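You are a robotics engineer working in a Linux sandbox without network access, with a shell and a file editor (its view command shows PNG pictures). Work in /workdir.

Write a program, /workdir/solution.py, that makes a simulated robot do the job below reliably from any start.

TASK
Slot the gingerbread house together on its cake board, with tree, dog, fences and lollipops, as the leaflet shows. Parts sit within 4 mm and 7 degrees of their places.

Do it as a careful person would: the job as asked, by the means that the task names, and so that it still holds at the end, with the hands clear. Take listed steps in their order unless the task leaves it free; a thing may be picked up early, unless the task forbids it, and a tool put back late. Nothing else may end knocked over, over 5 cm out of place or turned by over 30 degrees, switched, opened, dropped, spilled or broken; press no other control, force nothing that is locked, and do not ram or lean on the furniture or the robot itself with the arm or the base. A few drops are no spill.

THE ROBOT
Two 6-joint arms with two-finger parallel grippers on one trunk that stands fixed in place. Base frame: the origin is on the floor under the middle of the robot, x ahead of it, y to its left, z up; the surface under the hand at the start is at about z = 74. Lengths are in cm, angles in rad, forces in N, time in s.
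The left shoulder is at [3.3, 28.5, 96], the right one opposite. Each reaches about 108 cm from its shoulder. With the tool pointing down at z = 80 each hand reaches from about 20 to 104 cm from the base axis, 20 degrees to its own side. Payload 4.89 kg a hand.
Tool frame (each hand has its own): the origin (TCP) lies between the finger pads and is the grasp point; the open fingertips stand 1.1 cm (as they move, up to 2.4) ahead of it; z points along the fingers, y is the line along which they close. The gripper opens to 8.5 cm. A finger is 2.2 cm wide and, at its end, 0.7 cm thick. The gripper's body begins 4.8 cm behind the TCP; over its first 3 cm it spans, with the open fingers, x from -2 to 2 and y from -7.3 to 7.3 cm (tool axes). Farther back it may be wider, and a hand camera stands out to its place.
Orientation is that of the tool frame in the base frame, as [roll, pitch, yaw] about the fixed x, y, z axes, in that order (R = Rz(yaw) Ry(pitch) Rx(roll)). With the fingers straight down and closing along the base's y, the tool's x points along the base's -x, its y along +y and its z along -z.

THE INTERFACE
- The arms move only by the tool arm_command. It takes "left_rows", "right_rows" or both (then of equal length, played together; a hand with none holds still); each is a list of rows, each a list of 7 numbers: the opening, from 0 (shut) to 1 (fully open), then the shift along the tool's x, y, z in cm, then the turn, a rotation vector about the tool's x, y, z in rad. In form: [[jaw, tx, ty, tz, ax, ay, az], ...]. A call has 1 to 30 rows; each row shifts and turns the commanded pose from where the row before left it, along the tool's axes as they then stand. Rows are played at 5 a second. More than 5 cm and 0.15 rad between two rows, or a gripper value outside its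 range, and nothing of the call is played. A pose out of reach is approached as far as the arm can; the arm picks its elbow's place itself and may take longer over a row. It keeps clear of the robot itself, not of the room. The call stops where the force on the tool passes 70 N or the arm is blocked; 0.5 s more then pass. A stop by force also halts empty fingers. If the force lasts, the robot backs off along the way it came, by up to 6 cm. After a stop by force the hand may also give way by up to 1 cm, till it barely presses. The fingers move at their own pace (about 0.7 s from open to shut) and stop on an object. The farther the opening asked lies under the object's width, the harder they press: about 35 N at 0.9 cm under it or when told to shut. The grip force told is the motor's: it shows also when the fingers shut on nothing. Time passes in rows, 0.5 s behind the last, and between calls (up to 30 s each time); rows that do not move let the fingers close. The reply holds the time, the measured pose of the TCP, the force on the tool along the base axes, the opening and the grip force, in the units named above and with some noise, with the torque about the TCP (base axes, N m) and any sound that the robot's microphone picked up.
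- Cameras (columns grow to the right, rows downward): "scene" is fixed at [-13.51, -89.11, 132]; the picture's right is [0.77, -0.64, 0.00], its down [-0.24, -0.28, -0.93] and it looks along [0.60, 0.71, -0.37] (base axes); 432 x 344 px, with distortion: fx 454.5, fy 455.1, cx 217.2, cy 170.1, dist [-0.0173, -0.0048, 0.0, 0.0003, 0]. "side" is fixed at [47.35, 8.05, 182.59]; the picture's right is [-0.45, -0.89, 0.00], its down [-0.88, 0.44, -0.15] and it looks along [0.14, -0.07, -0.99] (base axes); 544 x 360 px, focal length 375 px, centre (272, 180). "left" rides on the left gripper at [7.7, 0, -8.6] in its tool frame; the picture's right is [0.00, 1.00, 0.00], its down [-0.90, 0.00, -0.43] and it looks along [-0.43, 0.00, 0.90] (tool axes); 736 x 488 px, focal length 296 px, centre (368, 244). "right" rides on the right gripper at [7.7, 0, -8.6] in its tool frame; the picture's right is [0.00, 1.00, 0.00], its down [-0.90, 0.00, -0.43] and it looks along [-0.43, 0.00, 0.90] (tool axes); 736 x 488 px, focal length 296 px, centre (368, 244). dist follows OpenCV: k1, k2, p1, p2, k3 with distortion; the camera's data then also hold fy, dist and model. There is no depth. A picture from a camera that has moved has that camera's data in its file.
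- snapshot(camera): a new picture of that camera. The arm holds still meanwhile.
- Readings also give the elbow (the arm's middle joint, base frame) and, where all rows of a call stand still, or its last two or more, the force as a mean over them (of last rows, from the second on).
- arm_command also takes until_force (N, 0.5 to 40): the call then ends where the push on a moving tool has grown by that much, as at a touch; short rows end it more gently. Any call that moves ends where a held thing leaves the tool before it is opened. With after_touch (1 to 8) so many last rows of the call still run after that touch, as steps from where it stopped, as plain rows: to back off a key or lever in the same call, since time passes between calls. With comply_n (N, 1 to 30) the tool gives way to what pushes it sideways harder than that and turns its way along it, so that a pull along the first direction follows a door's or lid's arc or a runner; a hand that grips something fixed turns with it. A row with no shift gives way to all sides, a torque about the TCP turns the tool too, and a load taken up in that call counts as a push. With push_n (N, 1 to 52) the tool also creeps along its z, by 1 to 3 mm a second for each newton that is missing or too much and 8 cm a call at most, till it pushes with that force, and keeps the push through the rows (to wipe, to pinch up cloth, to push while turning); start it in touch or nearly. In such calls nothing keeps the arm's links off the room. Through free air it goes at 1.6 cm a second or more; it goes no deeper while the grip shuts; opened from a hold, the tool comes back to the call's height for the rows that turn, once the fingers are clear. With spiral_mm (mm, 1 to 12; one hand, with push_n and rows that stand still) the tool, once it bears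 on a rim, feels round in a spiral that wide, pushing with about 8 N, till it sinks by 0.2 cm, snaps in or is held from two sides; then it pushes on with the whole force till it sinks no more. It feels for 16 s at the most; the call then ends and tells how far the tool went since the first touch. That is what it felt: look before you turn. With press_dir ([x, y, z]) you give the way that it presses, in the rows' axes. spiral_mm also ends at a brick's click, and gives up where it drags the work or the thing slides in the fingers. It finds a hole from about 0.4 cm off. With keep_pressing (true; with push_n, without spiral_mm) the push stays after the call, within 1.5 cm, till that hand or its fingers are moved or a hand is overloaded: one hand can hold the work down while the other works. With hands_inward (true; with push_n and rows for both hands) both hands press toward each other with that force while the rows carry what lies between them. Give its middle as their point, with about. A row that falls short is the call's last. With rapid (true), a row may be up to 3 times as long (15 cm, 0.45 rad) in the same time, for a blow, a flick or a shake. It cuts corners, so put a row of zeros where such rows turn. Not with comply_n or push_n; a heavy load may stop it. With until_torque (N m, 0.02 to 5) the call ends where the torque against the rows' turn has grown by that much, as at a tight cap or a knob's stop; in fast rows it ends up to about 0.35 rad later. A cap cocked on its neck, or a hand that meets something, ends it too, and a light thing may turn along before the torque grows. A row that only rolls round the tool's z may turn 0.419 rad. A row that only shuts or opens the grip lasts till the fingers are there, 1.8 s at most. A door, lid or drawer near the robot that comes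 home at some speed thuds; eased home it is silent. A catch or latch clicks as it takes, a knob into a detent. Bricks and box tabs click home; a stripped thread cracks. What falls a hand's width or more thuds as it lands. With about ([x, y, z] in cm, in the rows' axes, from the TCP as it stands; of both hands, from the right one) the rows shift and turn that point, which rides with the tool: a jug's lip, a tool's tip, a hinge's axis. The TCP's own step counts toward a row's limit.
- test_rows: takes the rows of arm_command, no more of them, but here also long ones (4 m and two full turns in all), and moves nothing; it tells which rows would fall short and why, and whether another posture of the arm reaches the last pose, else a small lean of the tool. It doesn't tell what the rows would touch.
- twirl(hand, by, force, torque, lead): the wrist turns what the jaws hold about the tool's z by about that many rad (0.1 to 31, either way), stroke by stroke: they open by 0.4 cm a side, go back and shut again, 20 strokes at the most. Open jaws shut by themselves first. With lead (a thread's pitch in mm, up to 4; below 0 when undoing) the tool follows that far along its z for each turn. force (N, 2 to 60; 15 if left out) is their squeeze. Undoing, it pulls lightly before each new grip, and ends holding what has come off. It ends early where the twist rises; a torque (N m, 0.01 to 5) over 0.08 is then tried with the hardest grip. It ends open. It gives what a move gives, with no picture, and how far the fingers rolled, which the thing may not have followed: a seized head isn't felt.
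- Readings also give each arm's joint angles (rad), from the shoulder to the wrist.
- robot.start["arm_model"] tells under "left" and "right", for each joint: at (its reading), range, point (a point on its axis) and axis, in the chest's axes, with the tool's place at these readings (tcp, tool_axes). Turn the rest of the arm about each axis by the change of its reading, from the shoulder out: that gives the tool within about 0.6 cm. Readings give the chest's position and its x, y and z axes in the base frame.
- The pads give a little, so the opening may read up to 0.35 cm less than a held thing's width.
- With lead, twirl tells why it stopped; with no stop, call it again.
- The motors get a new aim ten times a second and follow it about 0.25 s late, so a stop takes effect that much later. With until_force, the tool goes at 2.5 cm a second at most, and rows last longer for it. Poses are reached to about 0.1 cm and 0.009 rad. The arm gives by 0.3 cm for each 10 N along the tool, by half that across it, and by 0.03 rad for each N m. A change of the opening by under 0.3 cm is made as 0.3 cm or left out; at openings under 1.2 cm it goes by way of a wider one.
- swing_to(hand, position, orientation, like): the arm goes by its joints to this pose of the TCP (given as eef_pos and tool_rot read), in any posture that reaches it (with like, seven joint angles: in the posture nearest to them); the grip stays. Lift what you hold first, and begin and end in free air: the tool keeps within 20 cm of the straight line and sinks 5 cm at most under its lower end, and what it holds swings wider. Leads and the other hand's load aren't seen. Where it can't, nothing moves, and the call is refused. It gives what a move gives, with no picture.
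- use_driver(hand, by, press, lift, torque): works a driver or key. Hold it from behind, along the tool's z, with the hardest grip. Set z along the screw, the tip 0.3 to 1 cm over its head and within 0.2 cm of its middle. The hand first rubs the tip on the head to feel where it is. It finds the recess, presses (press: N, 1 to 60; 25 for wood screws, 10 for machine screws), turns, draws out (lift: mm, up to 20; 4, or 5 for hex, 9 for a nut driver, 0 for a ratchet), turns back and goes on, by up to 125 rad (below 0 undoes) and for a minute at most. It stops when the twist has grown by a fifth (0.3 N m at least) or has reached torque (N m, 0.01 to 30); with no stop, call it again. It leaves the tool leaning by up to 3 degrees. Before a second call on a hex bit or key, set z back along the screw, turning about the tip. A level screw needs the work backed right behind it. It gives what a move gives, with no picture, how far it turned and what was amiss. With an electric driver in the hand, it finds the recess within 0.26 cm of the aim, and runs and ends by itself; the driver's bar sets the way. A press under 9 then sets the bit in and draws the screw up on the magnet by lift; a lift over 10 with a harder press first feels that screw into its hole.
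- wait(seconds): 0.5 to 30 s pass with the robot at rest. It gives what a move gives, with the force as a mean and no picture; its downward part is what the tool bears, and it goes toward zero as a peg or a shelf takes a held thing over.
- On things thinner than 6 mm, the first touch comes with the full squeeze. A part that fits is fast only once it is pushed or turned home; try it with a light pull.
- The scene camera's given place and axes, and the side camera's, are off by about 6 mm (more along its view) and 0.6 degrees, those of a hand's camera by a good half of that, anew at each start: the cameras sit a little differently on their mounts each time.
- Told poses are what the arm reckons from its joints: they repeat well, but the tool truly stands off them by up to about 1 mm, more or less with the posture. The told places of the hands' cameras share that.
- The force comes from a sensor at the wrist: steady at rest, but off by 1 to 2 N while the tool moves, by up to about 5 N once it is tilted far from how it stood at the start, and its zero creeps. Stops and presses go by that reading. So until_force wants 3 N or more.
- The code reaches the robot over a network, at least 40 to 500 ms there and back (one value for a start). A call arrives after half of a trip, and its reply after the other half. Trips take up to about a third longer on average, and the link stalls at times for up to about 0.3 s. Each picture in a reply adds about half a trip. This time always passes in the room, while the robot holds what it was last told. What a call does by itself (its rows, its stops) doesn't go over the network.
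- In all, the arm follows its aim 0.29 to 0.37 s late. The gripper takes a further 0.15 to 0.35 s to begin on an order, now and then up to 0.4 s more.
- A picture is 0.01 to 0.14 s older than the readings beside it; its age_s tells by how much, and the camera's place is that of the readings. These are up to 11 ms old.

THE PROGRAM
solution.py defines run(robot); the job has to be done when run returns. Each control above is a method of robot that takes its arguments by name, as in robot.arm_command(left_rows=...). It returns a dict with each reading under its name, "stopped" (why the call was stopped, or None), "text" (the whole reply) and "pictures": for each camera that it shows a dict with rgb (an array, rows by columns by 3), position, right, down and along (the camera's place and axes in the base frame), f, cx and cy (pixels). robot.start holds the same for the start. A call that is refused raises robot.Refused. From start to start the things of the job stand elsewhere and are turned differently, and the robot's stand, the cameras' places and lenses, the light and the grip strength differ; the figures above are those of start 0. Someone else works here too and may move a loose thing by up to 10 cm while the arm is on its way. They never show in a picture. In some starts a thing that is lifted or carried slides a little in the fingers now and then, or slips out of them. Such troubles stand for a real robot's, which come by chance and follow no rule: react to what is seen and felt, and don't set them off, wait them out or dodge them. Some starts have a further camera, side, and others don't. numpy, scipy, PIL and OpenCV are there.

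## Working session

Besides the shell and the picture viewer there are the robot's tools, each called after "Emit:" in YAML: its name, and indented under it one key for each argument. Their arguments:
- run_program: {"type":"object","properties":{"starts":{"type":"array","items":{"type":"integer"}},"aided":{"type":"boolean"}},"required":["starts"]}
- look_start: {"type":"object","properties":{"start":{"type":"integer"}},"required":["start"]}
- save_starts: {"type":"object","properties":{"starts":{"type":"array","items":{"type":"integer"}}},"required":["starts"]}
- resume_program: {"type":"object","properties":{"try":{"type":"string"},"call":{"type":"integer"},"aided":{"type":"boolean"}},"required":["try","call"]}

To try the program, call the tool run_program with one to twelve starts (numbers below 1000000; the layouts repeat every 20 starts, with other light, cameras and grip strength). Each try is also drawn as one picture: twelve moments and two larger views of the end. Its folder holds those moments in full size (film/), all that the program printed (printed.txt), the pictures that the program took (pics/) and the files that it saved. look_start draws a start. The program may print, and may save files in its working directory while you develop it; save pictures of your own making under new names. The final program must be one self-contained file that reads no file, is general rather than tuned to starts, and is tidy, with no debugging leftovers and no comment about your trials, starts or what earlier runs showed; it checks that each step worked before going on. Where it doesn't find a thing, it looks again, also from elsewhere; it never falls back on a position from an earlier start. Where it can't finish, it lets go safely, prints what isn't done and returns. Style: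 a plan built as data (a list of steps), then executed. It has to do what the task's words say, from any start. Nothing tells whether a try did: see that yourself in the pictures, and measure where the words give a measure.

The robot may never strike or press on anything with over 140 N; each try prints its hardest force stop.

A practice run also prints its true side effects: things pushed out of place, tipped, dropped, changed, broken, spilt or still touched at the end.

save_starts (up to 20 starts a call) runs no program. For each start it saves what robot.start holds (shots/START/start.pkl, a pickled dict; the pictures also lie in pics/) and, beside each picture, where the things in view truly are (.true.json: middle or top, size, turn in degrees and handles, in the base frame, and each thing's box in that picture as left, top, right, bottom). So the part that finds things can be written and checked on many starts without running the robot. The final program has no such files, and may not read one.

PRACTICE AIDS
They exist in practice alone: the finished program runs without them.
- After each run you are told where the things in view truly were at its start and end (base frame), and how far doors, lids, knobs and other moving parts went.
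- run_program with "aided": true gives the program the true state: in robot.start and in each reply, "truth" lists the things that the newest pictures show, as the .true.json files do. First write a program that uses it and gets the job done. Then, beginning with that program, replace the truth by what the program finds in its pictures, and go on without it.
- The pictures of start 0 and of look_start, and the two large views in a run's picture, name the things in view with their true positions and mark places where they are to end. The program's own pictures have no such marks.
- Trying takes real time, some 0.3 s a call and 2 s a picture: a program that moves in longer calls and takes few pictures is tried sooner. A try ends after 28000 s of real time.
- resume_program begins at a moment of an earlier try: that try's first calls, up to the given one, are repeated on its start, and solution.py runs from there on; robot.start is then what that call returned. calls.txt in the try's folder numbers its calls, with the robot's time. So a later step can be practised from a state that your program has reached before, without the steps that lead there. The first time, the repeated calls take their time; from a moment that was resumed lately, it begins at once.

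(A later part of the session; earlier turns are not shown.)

```bash
cd /workdir && ls -la && wc -l src/*.py && cat src/a_geometry.py
```

```text
total 172
drwxr-xr-x  7 agent agent  4096 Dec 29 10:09 .
drwxr-xr-x 22 root  root   4096 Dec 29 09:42 ..
-rw-r--r--  1 agent agent  2465 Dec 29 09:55 base.py
-rw-r--r--  1 agent agent   333 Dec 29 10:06 build.py
-rw-r--r--  1 agent agent  1358 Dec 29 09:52 dev.py
-rw-r--r--  1 agent agent   625 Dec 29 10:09 devrun.py
-rw-r--r--  1 agent agent  3973 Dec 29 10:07 dv.py
-rw-r--r--  1 agent agent  4104 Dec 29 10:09 exp1.py
-rw-r--r--  1 agent agent 43751 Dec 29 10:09 lib.py
-rw-r--r--  1 agent agent   594 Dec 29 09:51 mont.py
drwxr-xr-x  2 agent agent  4096 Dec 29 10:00 pics
drwxr-xr-x  9 agent agent  4096 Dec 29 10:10 runs
drwxr-xr-x 22 agent agent  4096 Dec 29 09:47 shots
-rw-r--r--  1 agent agent 48484 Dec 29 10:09 solution.py
drwxr-xr-x  2 agent agent  4096 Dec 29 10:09 src
drwxr-xr-x  3 agent agent  4096 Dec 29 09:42 start0
-rw-r--r--  1 agent agent   580 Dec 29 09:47 summ.py
-rw-r--r--  1 agent agent   550 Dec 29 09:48 summ2.py
-rw-r--r--  1 agent agent  1070 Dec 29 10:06 t1.py
-rw-r--r--  1 agent agent  1604 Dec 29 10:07 t2.py
  254 src/a_geometry.py
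  107 src/b_models.py
  267 src/c_vision.py
  286 src/d_motion.py
  914 total
"""Slots a gingerbread house together on its cake board with two arms.

Every thing on the table has a solid model.  The models are fitted to the edges
in the hand cameras' pictures, and the same models are used to choose grips and
paths that keep clear.  The job is the list PLAN at the end of the file.
Lengths are in cm, angles in rad; poses are 4 x 4 matrices.
"""
import functools
import itertools
from dataclasses import dataclass, field

import cv2
import numpy as np

# ------------------------------------------------------------------ poses

DEG = np.pi / 180
X, Y, Z = np.eye(3)


def pose(rotation=None, position=(0, 0, 0)):
    result = np.eye(4)
    if rotation is not None:
        result[:3, :3] = rotation
    result[:3, 3] = position
    return result


def shift(*offset):
    return pose(None, offset[0] if len(offset) == 1 else offset)


def turn(vector):
    return pose(cv2.Rodrigues(np.asarray(vector, float))[0])


def inverse(a):
    return pose(a[:3, :3].T, -a[:3, :3].T @ a[:3, 3])


def carry(a, points):
    return np.asarray(points, float) @ a[:3, :3].T + a[:3, 3]


def rotation_vector(a):
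    m = a[:3, :3]
    sine = np.array([m[2, 1] - m[1, 2], m[0, 2] - m[2, 0], m[1, 0] - m[0, 1]]) / 2
    cosine = (np.trace(m) - 1) / 2
    if cosine < -0.999:
        return cv2.Rodrigues(np.ascontiguousarray(m))[0].ravel()
    size = np.linalg.norm(sine)
    return sine if size < 1e-9 else sine / size * np.arctan2(size, cosine)


def from_step(step):
    """The pose for a shift and a rotation vector, given as six numbers."""
    return shift(step[:3]) @ turn(step[3:])


def to_step(a):
    return np.r_[a[:3, 3], rotation_vector(a)]


def gap(a, b):
    """The distance and the angle between two poses."""
    step = to_step(inverse(a) @ b)
    return np.linalg.norm(step[:3]), np.linalg.norm(step[3:])


def between(a, b, share):
    return a @ from_step(share * to_step(inverse(a) @ b))


def about(point, vector):
    """A turn about an axis through the given point."""
    return shift(point) @ turn(vector) @ shift(-np.asarray(point, float))


def unit(vector):
    return vector / np.maximum(np.linalg.norm(vector, axis=-1, keepdims=True), 1e-12)


def axes(y, z, position=(0, 0, 0)):
    """The pose with this z axis and its y axis as near to y as can be."""
    z = unit(np.asarray(z, float))
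    x = unit(np.cross(y, z))
    return pose(np.column_stack([x, np.cross(z, x), z]), position)


def wrap(angle):
    return (angle + np.pi) % (2 * np.pi) - np.pi


# ----------------------------------------------------------------- solids

FLAT = np.eye(3)
UPRIGHT = np.column_stack([X, Z, -Y])
SIDEWAYS = np.column_stack([Y, Z, X])


def box(x0, x1, y0, y1):
    return [(x0, y0), (x1, y0), (x1, y1), (x0, y1)]


def centred(x, y, length, width):
    return box(x - length / 2, x + length / 2, y - width / 2, y + width / 2)


def circle(x, y, radius, corners=16):
    angles = np.arange(corners) * 2 * np.pi / corners
    radius *= 2 / (1 + np.cos(np.pi / corners))
    return list(zip(x + radius * np.cos(angles), y + radius * np.sin(angles)))


def mirrored(half):
    """The closed outline whose right half is given from the bottom up."""
    return list(half) + [(-x, y) for x, y in reversed(half) if x > 0]


def clipped(length, width, corner):
    x, y = length / 2, width / 2
    return mirrored([(x - corner, -y), (x, corner - y), (x, y - corner), (x - corner, y)])


class Prism:
    """An outline with holes, drawn out from low to high along the third of its axes."""

    def __init__(self, rings, low, high, tone=None, basis=FLAT, creases=False):
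        self.low, self.high, self.tone, self.basis, self.creases = low, high, tone, basis, creases
        self.rings = []
        for index, ring in enumerate(rings):
            ring = np.array(ring, float)
            area = np.sum(ring[:, 0] * np.roll(ring[:, 1], -1) - ring[:, 1] * np.roll(ring[:, 0], -1))
            self.rings.append(ring if (area > 0) == (index == 0) else ring[::-1])
        self.starts = np.vstack(self.rings)
        self.sides = np.vstack([np.roll(ring, -1, 0) - ring for ring in self.rings])
        self.least = np.r_[self.starts.min(0), low]
        self.most = np.r_[self.starts.max(0), high]

    def _inside(self, points):
        u, v = points[:, :1] - self.starts[:, 0], points[:, 1:2] - self.starts[:, 1]
        du, dv = self.sides.T
        straddles = (v >= 0) != (v >= dv)
        return (straddles & ((u * dv - v * du) * dv < 0)).sum(1) % 2 == 1

    def distance(self, points, within):
        """Signed distance of the points; beyond `within` it is only a lower bound."""
        local = points @ self.basis
        result = np.linalg.norm(np.maximum(np.maximum(self.least - local, local - self.most), 0), axis=1)
        near = np.flatnonzero(result < within)
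        if len(near):
            local = local[near]
            offsets = local[:, None, :2] - self.starts
            share = np.clip((offsets * self.sides).sum(2) / (self.sides ** 2).sum(1), 0, 1)
            across = np.sqrt(((offsets - share[..., None] * self.sides) ** 2).sum(2).min(1))
            across[self._inside(local)] *= -1
            along = np.maximum(self.low - local[:, 2], local[:, 2] - self.high)
            result[near] = (np.hypot(np.maximum(across, 0), np.maximum(along, 0))
                            + np.minimum(np.maximum(across, along), 0))
        return result

    def first_hit(self, origin, rays):
        """How many of its own lengths each ray runs before it meets the prism."""
        origin, rays = origin @ self.basis, rays @ self.basis
        rays = np.where(np.abs(rays) < 1e-9, 1e-9, rays)
        a, b = (self.least - 1e-4 - origin) / rays, (self.most + 1e-4 - origin) / rays
        enter, leave = np.maximum(np.minimum(a, b).max(1), 0), np.maximum(a, b).min(1)
        result = np.full(len(rays), np.inf)
        near = np.flatnonzero(enter < leave)
        if len(near):
            rays, enter, leave = rays[near], enter[near], leave[near]
            offsets = self.starts - origin[:2]
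            cross = rays[:, :1] * self.sides[:, 1] - rays[:, 1:2] * self.sides[:, 0]
            cross = np.where(np.abs(cross) < 1e-12, 1e-12, cross)
            run = (offsets[:, 0] * self.sides[:, 1] - offsets[:, 1] * self.sides[:, 0]) / cross
            share = (offsets[:, 0] * rays[:, 1:2] - offsets[:, 1] * rays[:, :1]) / cross
            meets = (share >= 0) & (share <= 1) & (run >= enter[:, None]) & (run <= leave[:, None])
            result[near] = np.where(self._inside(origin + rays * enter[:, None]), enter,
                                    np.where(meets, run, np.inf).min(1))
        return result

    def edges(self, spacing):
        """Rows of point, tangent, the normals of both faces there, and whether it is a top edge."""
        rows = []
        for ring in self.rings:
            sides = np.c_[np.roll(ring, -1, 0) - ring, np.zeros(len(ring))]
            normals = unit(np.cross(sides, Z))
            for corner, side, normal, before in zip(ring, sides, normals, np.roll(normals, 1, 0)):
                count = max(1, round(np.linalg.norm(side) / spacing))
                for share in (np.arange(count) + 0.5) / count:
                    for level, cap in ((self.low, -Z), (self.high, Z)):
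                        rows.append(np.r_[np.r_[corner, level] + share * side, unit(side), cap, normal,
                                          self.creases and cap[2] > 0])
                if np.cross(before, normal)[2] > 0:
                    count = max(3, round((self.high - self.low) / spacing))
                    for share in (np.arange(count) + 1) / (count + 1):
                        rows.append(np.r_[corner, self.low + share * (self.high - self.low), Z, before, normal, 0])
        rows = np.array(rows)
        rows[:, :12] = (rows[:, :12].reshape(-1, 3) @ self.basis.T).reshape(-1, 12)
        return rows

    def face_points(self, spacing):
        """Points well within the outline, halfway between the two faces."""
        counts = np.maximum(np.round((self.most - self.least) / spacing), 1).astype(int)
        lines = [self.least[k] + (np.arange(counts[k]) + 0.5) / counts[k] * (self.most[k] - self.least[k])
                 for k in range(3)]
        if self.creases:
            lines[2] = [self.high - 0.01]
        points = np.stack(np.meshgrid(*lines), -1).reshape(-1, 3) @ self.basis.T
        return points[self.distance(points, 1) < (-0.005 if self.creases else -0.2)]


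class Solid:
    """A union of prisms.  Those with a tone are looked for in pictures."""

    def __init__(self, prisms, spacing=0.35):
        self.prisms = prisms
        parts = [prism.edges(spacing) for prism in prisms]
        rows = np.vstack(parts)
        tones = np.concatenate([[prism.tone or ""] * len(part) for prism, part in zip(prisms, parts)])
        self.outline = rows[:, :3]
        self.middle = (self.outline.min(0) + self.outline.max(0)) / 2
        self.radius = np.linalg.norm(self.outline - self.middle, axis=1).max()
        self.edges, self.tones = rows[tones != ""], tones[tones != ""]
        _, spread = np.unique(np.floor(self.outline / 0.6), axis=0, return_index=True)
        self.skin = self.outline[spread]

    def body(self):
        """Points in the solid and the tones that they show."""
        shown = [(prism.face_points(max(0.4, self.radius / 14)), prism.tone) for prism in self.prisms if prism.tone]
        return np.vstack([points for points, _ in shown]), np.concatenate([[t] * len(p) for p, t in shown])

    def distance(self, points, within=3.0):
        return np.min([prism.distance(points, within) for prism in self.prisms], 0)


@dataclass(eq=False)
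class Body:
    """A solid somewhere: in the base frame, or in the tool frame of the hand that holds it."""
    solid: Solid
    pose: np.ndarray
    name: str = ""
    hand: str = None


def clearance(first, first_pose, second, second_pose, within=3.0):
    """The gap between two solids, told exactly up to `within`; below zero they overlap."""
    relative = inverse(second_pose) @ first_pose
    apart = np.linalg.norm(carry(relative, first.middle) - second.middle) - first.radius - second.radius
    if apart > within:
        return within
    return min(within, second.distance(carry(relative, first.skin), within).min(),
               first.distance(carry(inverse(relative), second.skin), within).min())
```

```bash
cd /workdir && cat src/b_models.py src/c_vision.py
```

```text
# ------------------------------------------------- the kit and the gripper

TABLE = 74.0
THICK = 0.7
SLOT_DEPTH = 1.5
BOARD_TOP = 2.5
RACK_TOP = 2.0
PITCH = 35 * DEG


def plate(*rings, tone="biscuit"):
    """A biscuit standing on the middle of its lower edge, its faces toward +y and -y."""
    return Solid([Prism(rings, -THICK / 2, THICK / 2, tone, UPRIGHT)], 0.3)


GABLE = plate(mirrored([(7.0, 0), (7.2, 0.3), (7.2, 8.16), (6.2, 8.86), (6.0, 8.4), (6.0, 5.0), (5.2, 5.0),
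                        (5.2, 9.1), (5.05, 9.66), (4.1, 10.33), (4.58, 11.05), (4.56, 11.45), (4.02, 11.83),
                        (3.65, 11.72), (3.12, 11.02), (0, 13.2)]))
WALL = plate(mirrored([(0, 0), (3.4, 0), (3.6, 0.5), (3.6, 3.5), (4.4, 3.5), (4.4, 0.5), (4.6, 0), (5.7, 0),
                       (5.7, 7.0)]))
FORKED_HALF = plate(mirrored([(3.0, 0), (3.2, 0.3), (3.2, 2.2), (2.1, 4.0), (2.65, 4.0), (1.45, 6.4), (1.95, 6.4),
                              (1.0, 8.4), (0.6, 8.4), (0.4, 7.9), (0.4, 5.2)]), tone="fir")
POINTED_HALF = plate(mirrored([(0, 3.8), (0.4, 3.8), (0.4, 0.5), (0.6, 0), (3.2, 0), (3.2, 0.7), (2.1, 2.5),
                               (2.65, 2.5), (1.45, 4.9), (1.95, 4.9), (0.75, 7.0), (1.2, 7.0), (0, 9.4)]), tone="fir")
DOG = plate([(-2.6, 0), (2.6, 0), (2.8, 0.3), (2.8, 1.6), (2.0, 1.6), (2.1, 3.8), (3.0, 5.1), (2.6, 5.3), (1.7, 4.4),
             (-0.8, 4.4), (-0.95, 5.6), (-1.3, 6.7), (-1.9, 6.0), (-3.4, 5.3), (-3.3, 4.6), (-2.2, 4.4), (-2.0, 1.6),
             (-2.8, 1.6), (-2.8, 0.3)], box(-1.1, 1.1, 1.6, 2.8))
FENCE = plate(mirrored([(2.6, 0), (2.8, 0.3), (2.8, 3.6), (1.93, 4.5), (0.96, 3.6), (0, 4.5)]))
ROOF = Solid([Prism([clipped(8.6, 12.8, 0.15), centred(0, 4, 1.3, 1.05), centred(0, -4, 1.3, 1.05)],
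                    0, THICK, "biscuit"),
              Prism([circle(0, 0, 1.0)], THICK, 1.9), Prism([circle(0, 0, 0.7)], 1.9, 2.6)], 0.4)
STICK = Solid([Prism([circle(0, 0, 0.7)], -5.5, 5.5, "mint", UPRIGHT)])
LOLLIPOP_HEAD = 5.9


def lollipop(tone):
    """A lollipop standing on its tip, its faces toward +y and -y."""
    return Solid([Prism([circle(0, LOLLIPOP_HEAD, 1.5, 32)], -0.5, 0.5, tone, UPRIGHT),
                  Prism([circle(0, 0, 0.3)], 0, 4.45, "white")], 0.25)


HOUSE_X, FRONT_Y, BACK_Y = 6.0, -1.2, 6.8
BOARD_SLOTS = [(HOUSE_X, FRONT_Y, 14.5), (HOUSE_X, BACK_Y, 14.5), (-10.5, 5.2, 6.5), (-7.5, -2.2, 5.7),
               (-11.8, -8.2, 5.7), (-5.0, -8.2, 5.7)]
BOARD_HOLES = [(1.6, -7.8), (10.4, -7.8)]
BOARD_SWEETS = [(HOUSE_X, -4.4), (HOUSE_X, -6.8), (HOUSE_X, -9.2)]
BOARD = Solid([Prism([clipped(32, 21, 0.3)] + [centred(x, y, length, 0.75) for x, y, length in BOARD_SLOTS]
                     + [circle(x, y, 0.35, 12) for x, y in BOARD_HOLES], -SLOT_DEPTH, 0, "white", creases=True),
               Prism([clipped(32.6, 21.6, 0.3)], -BOARD_TOP, -SLOT_DEPTH)]
              + [Prism([circle(x, y, 0.9, 8)], 0, 0.2) for x, y in BOARD_SWEETS], 0.5)


def rack(rows, holes=()):
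    rings = [centred(0, 0, 17, 20)] + [centred(0, y, 15.1, 0.82) for y in rows] + [circle(*h, 0.35, 12) for h in holes]
    return Solid([Prism(rings, -SLOT_DEPTH, 0, "wood", creases=True),
                  Prism([centred(0, 0, 17, 20)], -RACK_TOP, -SLOT_DEPTH)], 0.6)


HOUSE_ROWS, GARDEN_ROWS = (-7.5, -2.5, 2.5, 7.5), (-8.0, -4.0, 0.0, 4.0)
HOUSE_RACK = rack(HOUSE_ROWS)
GARDEN_RACK = rack(GARDEN_ROWS, [(-4, 8), (4, 8)])

LEAFLET_LEAN = 30 * DEG
LEAFLET = Solid([Prism([[(0, 0), (19.3, 0), (16.0, 26.5), (14.5, 26.5)]], -21, 21, None, UPRIGHT)], 0.7)

FULL_OPENING = 8.5


def fingertip(opening):
    """How far the fingertips stand ahead of the TCP."""
    return np.sqrt(33.05 - (opening / 2 - 0.55) ** 2) - 3.33


def link(a, b, radius):
    a, b = np.array(a), np.array(b)
    along = unit(b - a) * radius
    across = np.array([-along[1], along[0]])
    return [a - along / 2 + across, a - along, a - along / 2 - across,
            b + along / 2 - across, b + along, b + along / 2 + across]


@functools.lru_cache(None)
def _gripper(opening, margin):
    y, tip = opening / 2, fingertip(opening)
    pivot, outer = np.array([y + 0.77, tip - 4.45]), np.array([y + 2.57, tip - 5.1])
    swing = np.arctan2(3.7, 4.4) - np.arctan2(pivot[0] - 1.32, pivot[1] + 7.76)
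    knee = np.array([3.06, -8.36]) + 3.17 * np.array([np.cos(swing - 0.12), np.sin(swing - 0.12)])
    finger = [(box(y, y + 0.7 + margin, tip - 3.8, tip + margin), 1.1),
              ([(y + 0.6, tip - 0.6), (y + 1.1 + margin, tip - 0.6), (y + 1.5 + margin, tip - 1.3),
                (y + 1.6 + margin, tip - 3.6), (y + 3.0 + margin, tip - 4.7), (y + 0.6, tip - 5.0)], 0.75),
              (link(pivot, (1.32, -7.76), 0.65 + margin), 1.95),
              (link(outer, knee, 0.6 + margin), 1.35),
              (link(knee, (3.06, -8.36), 0.65 + margin), 0.9)]
    prisms = [Prism([np.array(ring) * (side, 1)], -half - margin, half + margin, None, SIDEWAYS)
              for ring, half in finger for side in (1, -1)]
    prisms += [Prism([centred(0, 0, 6.0 + 2 * margin, 7.5)], -9.5, -6.5 + margin),
               Prism([circle(0, 0, 3.9, 12)], -20, -9.5)]
    if not margin:
        prisms += [Prism([box(6.3, 10.6, -2.2, 2.2)], -12.6, -7.9), Prism([box(3, 7, -1, 1)], -13.5, -10.5)]
    return Solid(prisms, 0.8)


def gripper(opening, margin=0.0):
    """The gripper in its tool frame; with a margin it is widened and lacks its camera."""
    return _gripper(round(float(np.clip(opening, 0, FULL_OPENING)) * 5) / 5, margin)


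# --------------------------------------------------------------- pictures

# Ranges of log(red / green), log(blue / green) and log(brightness / the table's) for each tone.
TONES = {
    "biscuit": ((0.30, 0.95), (-1.3, -0.27), (-2.0, 0.55)),
    "wood": ((0.08, 0.33), (-0.62, -0.20), (-0.9, 0.9)),
    "fir": ((-1.2, -0.33), (-1.2, -0.30), (-2.2, 0.5)),
    "white": ((-0.09, 0.13), (-0.20, 0.12), (-0.25, 1.5)),
    "red": ((0.75, 3.0), (-0.45, 0.4), (-1.8, 0.5)),
    "yellow": ((0.02, 0.45), (-3.0, -0.80), (-0.9, 0.9)),
    "table": ((-0.36, -0.11), (-0.32, -0.04), (-1.0, 0.6)),
}
TABLE_HUE = np.array([-0.21, -0.19])
SOFTNESS = np.array([0.05, 0.06, 0.2])


def likeness(features, tone):
    """How well colour features match a tone, from 0 to 1."""
    if tone == "mint":
        return np.maximum(likeness(features, "white"), likeness(features, "red"))
    low, high = np.array(TONES[tone]).T
    within = np.minimum(features - low, high - features) / SOFTNESS
    return np.clip(0.5 + within.min(-1) / 2, 0, 1)


class View:
    """One picture of a hand camera, with the state of both hands at that moment."""

    def __init__(self, hand, picture, tools, openings, mount):
        self.hand, self.tools, self.openings, self.mount = hand, tools, openings, mount
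        self.focal, self.centre = picture["f"], np.array([picture["cx"], picture["cy"]]) - 0.5
        self.rgb = np.asarray(picture["rgb"], np.float32)
        self.size = np.array(self.rgb.shape[1::-1])
        self.error = np.eye(4)
        coarse = self._raw(self.rgb[::4, ::4].reshape(-1, 3))
        table = coarse[(np.abs(coarse[:, :2] - TABLE_HUE) < 0.12).all(1) & (coarse[:, 2] > 4.0)]
        self.balance = np.r_[0, 0, np.log(130)]
        if len(table) > 600:
            self.balance = np.median(table, 0) - np.r_[TABLE_HUE, 0]
            self.balance[:2] = np.clip(self.balance[:2], -0.08, 0.08)

    @staticmethod
    def _raw(rgb):
        logs = np.log(np.maximum(rgb, 0) + 4)
        return np.stack([logs[..., 0] - logs[..., 1], logs[..., 2] - logs[..., 1],
                         np.log(np.maximum(rgb @ np.float32([0.3, 0.55, 0.15]), 0) + 4)], -1)

    def features(self, rgb):
        return self._raw(rgb) - self.balance

    def smooth(self):
        return cv2.GaussianBlur(self.rgb, (0, 0), 0.6)

    @functools.lru_cache(32)
    def tone_map(self, tone):
        return likeness(self.features(self.smooth), tone).astype(np.float32)

    @property
    def camera(self):
        return self.tools[self.hand] @ self.error @ self.mount.pose

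    def where(self, body):
        """The body's pose in the base frame when the picture was taken."""
        if body.hand is None:
            return body.pose
        return self.tools[body.hand] @ (self.error if body.hand == self.hand else np.eye(4)) @ body.pose

    def pixels(self, seen):
        """Pixels of points that are given in the camera's frame."""
        return seen[..., :2] / np.maximum(seen[..., 2:], 1e-3) * self.focal + self.centre

    def project(self, points):
        return self.pixels(carry(inverse(self.camera), points))

    def rays(self, pixels):
        flat = (np.asarray(pixels, float) - self.centre) / self.focal
        return np.concatenate([flat, np.ones_like(flat[..., :1])], -1) @ self.camera[:3, :3].T

    def on_level(self, pixels, height):
        rays, eye = self.rays(pixels), self.camera[:3, 3]
        return eye + rays * (height - eye[2]) / np.minimum(rays[..., 2:], -1e-3)

    def framed(self, pixels, border=3):
        return ((pixels > border) & (pixels < self.size - 1 - border)).all(-1)

    def grippers(self):
        return [Body(gripper(self.openings[hand], self.mount.margin if hand == self.hand else 0.25), np.eye(4),
                     hand=hand) for hand in self.tools]

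    def cast(self, rays, bodies):
        """For each ray from the camera, its run to the first body that it meets and the tone there."""
        run, tones = np.full(len(rays), np.inf), np.full(len(rays), "table", "U8")
        directions = unit(rays)
        for body in bodies:
            into = inverse(self.where(body))
            eye, local = carry(into, self.camera[:3, 3]), rays @ into[:3, :3].T
            ahead = body.solid.middle - eye
            beside = ahead @ ahead - np.maximum(directions @ into[:3, :3].T @ ahead, 0) ** 2
            near = np.flatnonzero(beside < body.solid.radius ** 2 + 0.5)
            for prism in body.solid.prisms if len(near) else ():
                hits = prism.first_hit(eye, local[near])
                closer = hits < run[near]
                run[near[closer]], tones[near[closer]] = hits[closer], prism.tone or ""
        return run, tones


@dataclass
class Mount:
    """Where a camera sits in its tool frame, and by how much that may be off."""
    pose: np.ndarray
    margin: float = 0.9


def sample(image, pixels):
    pixels = pixels.astype(np.float32)
    return cv2.remap(image, pixels[..., 0], pixels[..., 1], cv2.INTER_LINEAR, borderMode=cv2.BORDER_REPLICATE)


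def visible_edges(view, body, others):
    """Indices of the body's edge points that the view should show against another tone."""
    solid = body.solid
    into_camera = inverse(view.camera) @ view.where(body)
    points, first, second = solid.edges[:, :3], solid.edges[:, 6:9], solid.edges[:, 9:12]
    to_eye = unit(inverse(into_camera)[:3, 3] - points)
    a, b = (first * to_eye).sum(1), (second * to_eye).sum(1)
    crease = solid.edges[:, 12] > 0
    seen = carry(into_camera, points)
    index = np.flatnonzero(np.where(crease, a > 0.15, (a > 0) != (b > 0)) & (seen[:, 2] > 2)
                           & view.framed(view.pixels(seen), 5))
    if not len(index):
        return index
    blockers = [other for other in others if other is not body] + view.grippers()
    pixels, normals, lengths = edge_pixels(view, body, index)
    depth = seen[index, 2]
    lifted = carry(view.where(body), points[index] + 0.04 * (first[index] + second[index]))
    own_run, _ = view.cast(lifted - view.camera[:3, 3], [body])
    run, tones = view.cast(view.rays(np.vstack([pixels - 2 * normals, pixels + 2.5 * normals])), blockers)
    behind_run, behind = view.cast(view.rays(pixels + 2.5 * normals), [body])
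    (inner_run, outer_run), outer = run.reshape(2, -1), tones[len(index):]
    outer = np.where(behind_run < outer_run, behind, outer)
    clear = (own_run > 1) & (np.minimum(inner_run, outer_run) > depth - 0.25) & (lengths > 0.25)
    return index[clear & (crease[index] | (outer != solid.tones[index]))]


def edge_pixels(view, body, index):
    """Pixels of edge points, the outward normals there and how much the edges are foreshortened."""
    edges = body.solid.edges[index]
    into_camera = inverse(view.camera) @ view.where(body)
    seen = carry(into_camera, edges[:, :3])
    pixels = view.pixels(seen)
    along = view.pixels(carry(into_camera, edges[:, :3] + 0.01 * edges[:, 3:6])) - pixels
    outward = edges[:, 9:12] + edges[:, 6:9] * (edges[:, 12:] == 0)
    out = view.pixels(carry(into_camera, edges[:, :3] + 0.01 * outward)) - pixels
    normals = unit(along[:, ::-1] * (1, -1))
    normals *= np.where((normals * out).sum(1) < 0, -1, 1)[:, None]
    return pixels, normals, np.linalg.norm(along, axis=1) * seen[:, 2] / (0.01 * view.focal)


def find_edges(view, pixels, normals, tones, creases, reach):
    """Searches along the normals for where each tone ends.  Returns the offsets and their strengths."""
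    offsets = np.arange(-reach - 3, reach + 3.01, 0.5)
    colours = sample(view.smooth, pixels[:, None] + offsets[:, None] * normals[:, None])
    features = view.features(colours)
    inner, outer = (features[:, :-12] + 2 * features[:, 2:-10]) / 3, (features[:, 12:] + 2 * features[:, 10:-2]) / 3
    change = (features[:, 3:-9] - features[:, 9:-3]) * (1, 0.7, 0.4)
    strength = np.linalg.norm(change, axis=2)
    score = np.tanh(strength / 0.25)
    for tone in np.unique(tones):
        rows = tones == tone
        score[rows] *= likeness(inner[rows], tone)
        same = likeness(outer[rows], tone)
        darker = np.clip((inner[rows, :, 2] - outer[rows, :, 2]) / 0.25, 0, 1)
        score[rows] *= np.maximum(1 - same, darker * creases[rows, None])
    best = np.argmax(score * (1 + 0.3 * strength.clip(0, 1)) * (1 - 0.4 * (offsets[6:-6] / reach) ** 2), 1)
    rows = np.arange(len(pixels))
    centre = best + 6
    direction = colours[rows, centre - 4] - colours[rows, centre + 4]
    window = colours[rows[:, None], centre[:, None] + np.arange(-6, 7)]
    profile = (window * direction[:, None]).sum(2)
    slope = np.maximum(profile[:, :-2] - profile[:, 2:], 0)
    peak = np.argmax(slope[:, 2:-2], 1) + 2
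    slope = np.maximum(slope - 0.4 * slope[rows, peak][:, None], 0) * (np.abs(np.arange(11) - peak[:, None]) <= 3)
    middle = (slope * (np.arange(11) - 5)).sum(1) / np.maximum(slope.sum(1), 1e-9)
    return offsets[centre] + middle / 2, score[rows, best]


@dataclass
class Match:
    """How many of a body's edge points should show, and how many of them were found in place."""
    expected: int = 0
    found: int = 0
    spread: np.ndarray = field(default_factory=lambda: np.full(6, np.inf))

    @property
    def share(self):
        return self.found / max(self.expected, 1)


def fit(views, free, others=(), reaches=(8, 4, 2), loose_views=None, mounts=None):
    """Moves bodies until their edges lie on those in the pictures.

    `free` maps each body to how far it is thought to be off in each of its six
    directions, `loose_views` does so for the hands' poses in the views and
    `mounts` for the cameras in the hands.  Returns a Match for each body.
    """
    unknowns = ([(body, "pose", doubt) for body, doubt in free.items()]
                + [(view, "error", doubt) for view, doubt in (loose_views or {}).items()]
                + [(mount, "pose", doubt) for mount, doubt in mounts or ()])
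    columns = {id(owner): slice(6 * k, 6 * k + 6) for k, (owner, _, _) in enumerate(unknowns)}
    first = [getattr(owner, name) for owner, name, _ in unknowns]
    prior = 1 / np.maximum(np.concatenate([doubt for _, _, doubt in unknowns]), 1e-5) ** 2
    bodies = list(free) + [body for body in others if body not in free]
    matches = {}
    for reach in reaches:
        found = []
        matches = {body: Match() for body in free}
        for view, body in itertools.product(views, free):
            index = visible_edges(view, body, bodies)
            if len(index):
                pixels, normals, _ = edge_pixels(view, body, index)
                offsets, scores = find_edges(view, pixels, normals, body.solid.tones[index],
                                             body.solid.edges[index, 12] > 0, reach)
                good = scores > 0.2
                matches[body].expected += len(index)
                found.append((view, body, body.solid.edges[index[good], :3],
                              (pixels + offsets[:, None] * normals)[good], normals[good], scores[good]))
        for scale in (reach, reach / 2, max(reach / 4, 0.5), max(reach / 4, 0.5)):
            matrix = np.diag(prior)
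            vector = -prior * np.concatenate([to_step(inverse(start) @ getattr(owner, name))
                                              for start, (owner, name, _) in zip(first, unknowns)])
            for match in matches.values():
                match.found = 0
            for view, body, points, targets, normals, scores in found:
                residuals, jacobian = _linearise(view, body, points, targets, normals, columns, len(prior))
                weights = scores / (1 + (residuals / scale) ** 2) ** 2
                matrix += jacobian.T @ (jacobian * weights[:, None])
                vector -= jacobian.T @ (residuals * weights)
                matches[body].found += int((np.abs(residuals) < 1.2).sum())
            step = np.linalg.solve(matrix, vector)
            for owner, name, _ in unknowns:
                setattr(owner, name, getattr(owner, name) @ from_step(step[columns[id(owner)]]))
    spread = np.sqrt(np.diag(np.linalg.inv(matrix)))
    for body, match in matches.items():
        match.spread = spread[columns[id(body)]]
    return matches


def _linearise(view, body, points, targets, normals, columns, count):
    into_camera = inverse(view.camera) @ view.where(body)
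    seen = carry(into_camera, points)
    residuals = ((view.pixels(seen) - targets) * normals).sum(1)
    slope = np.c_[normals, -(normals * seen[:, :2]).sum(1) / seen[:, 2]] * view.focal / seen[:, 2:]
    jacobian = np.zeros((len(points), count))

    def enter(owner, frame, sign):
        if id(owner) in columns:
            local = slope @ frame[:3, :3]
            jacobian[:, columns[id(owner)]] = sign * np.c_[local, np.cross(carry(inverse(frame), seen), local)]

    enter(body, into_camera, 1)
    enter(view.mount, np.eye(4), -1)
    if body.hand != view.hand:
        enter(view, inverse(view.mount.pose), -1)
    return residuals, jacobian
```

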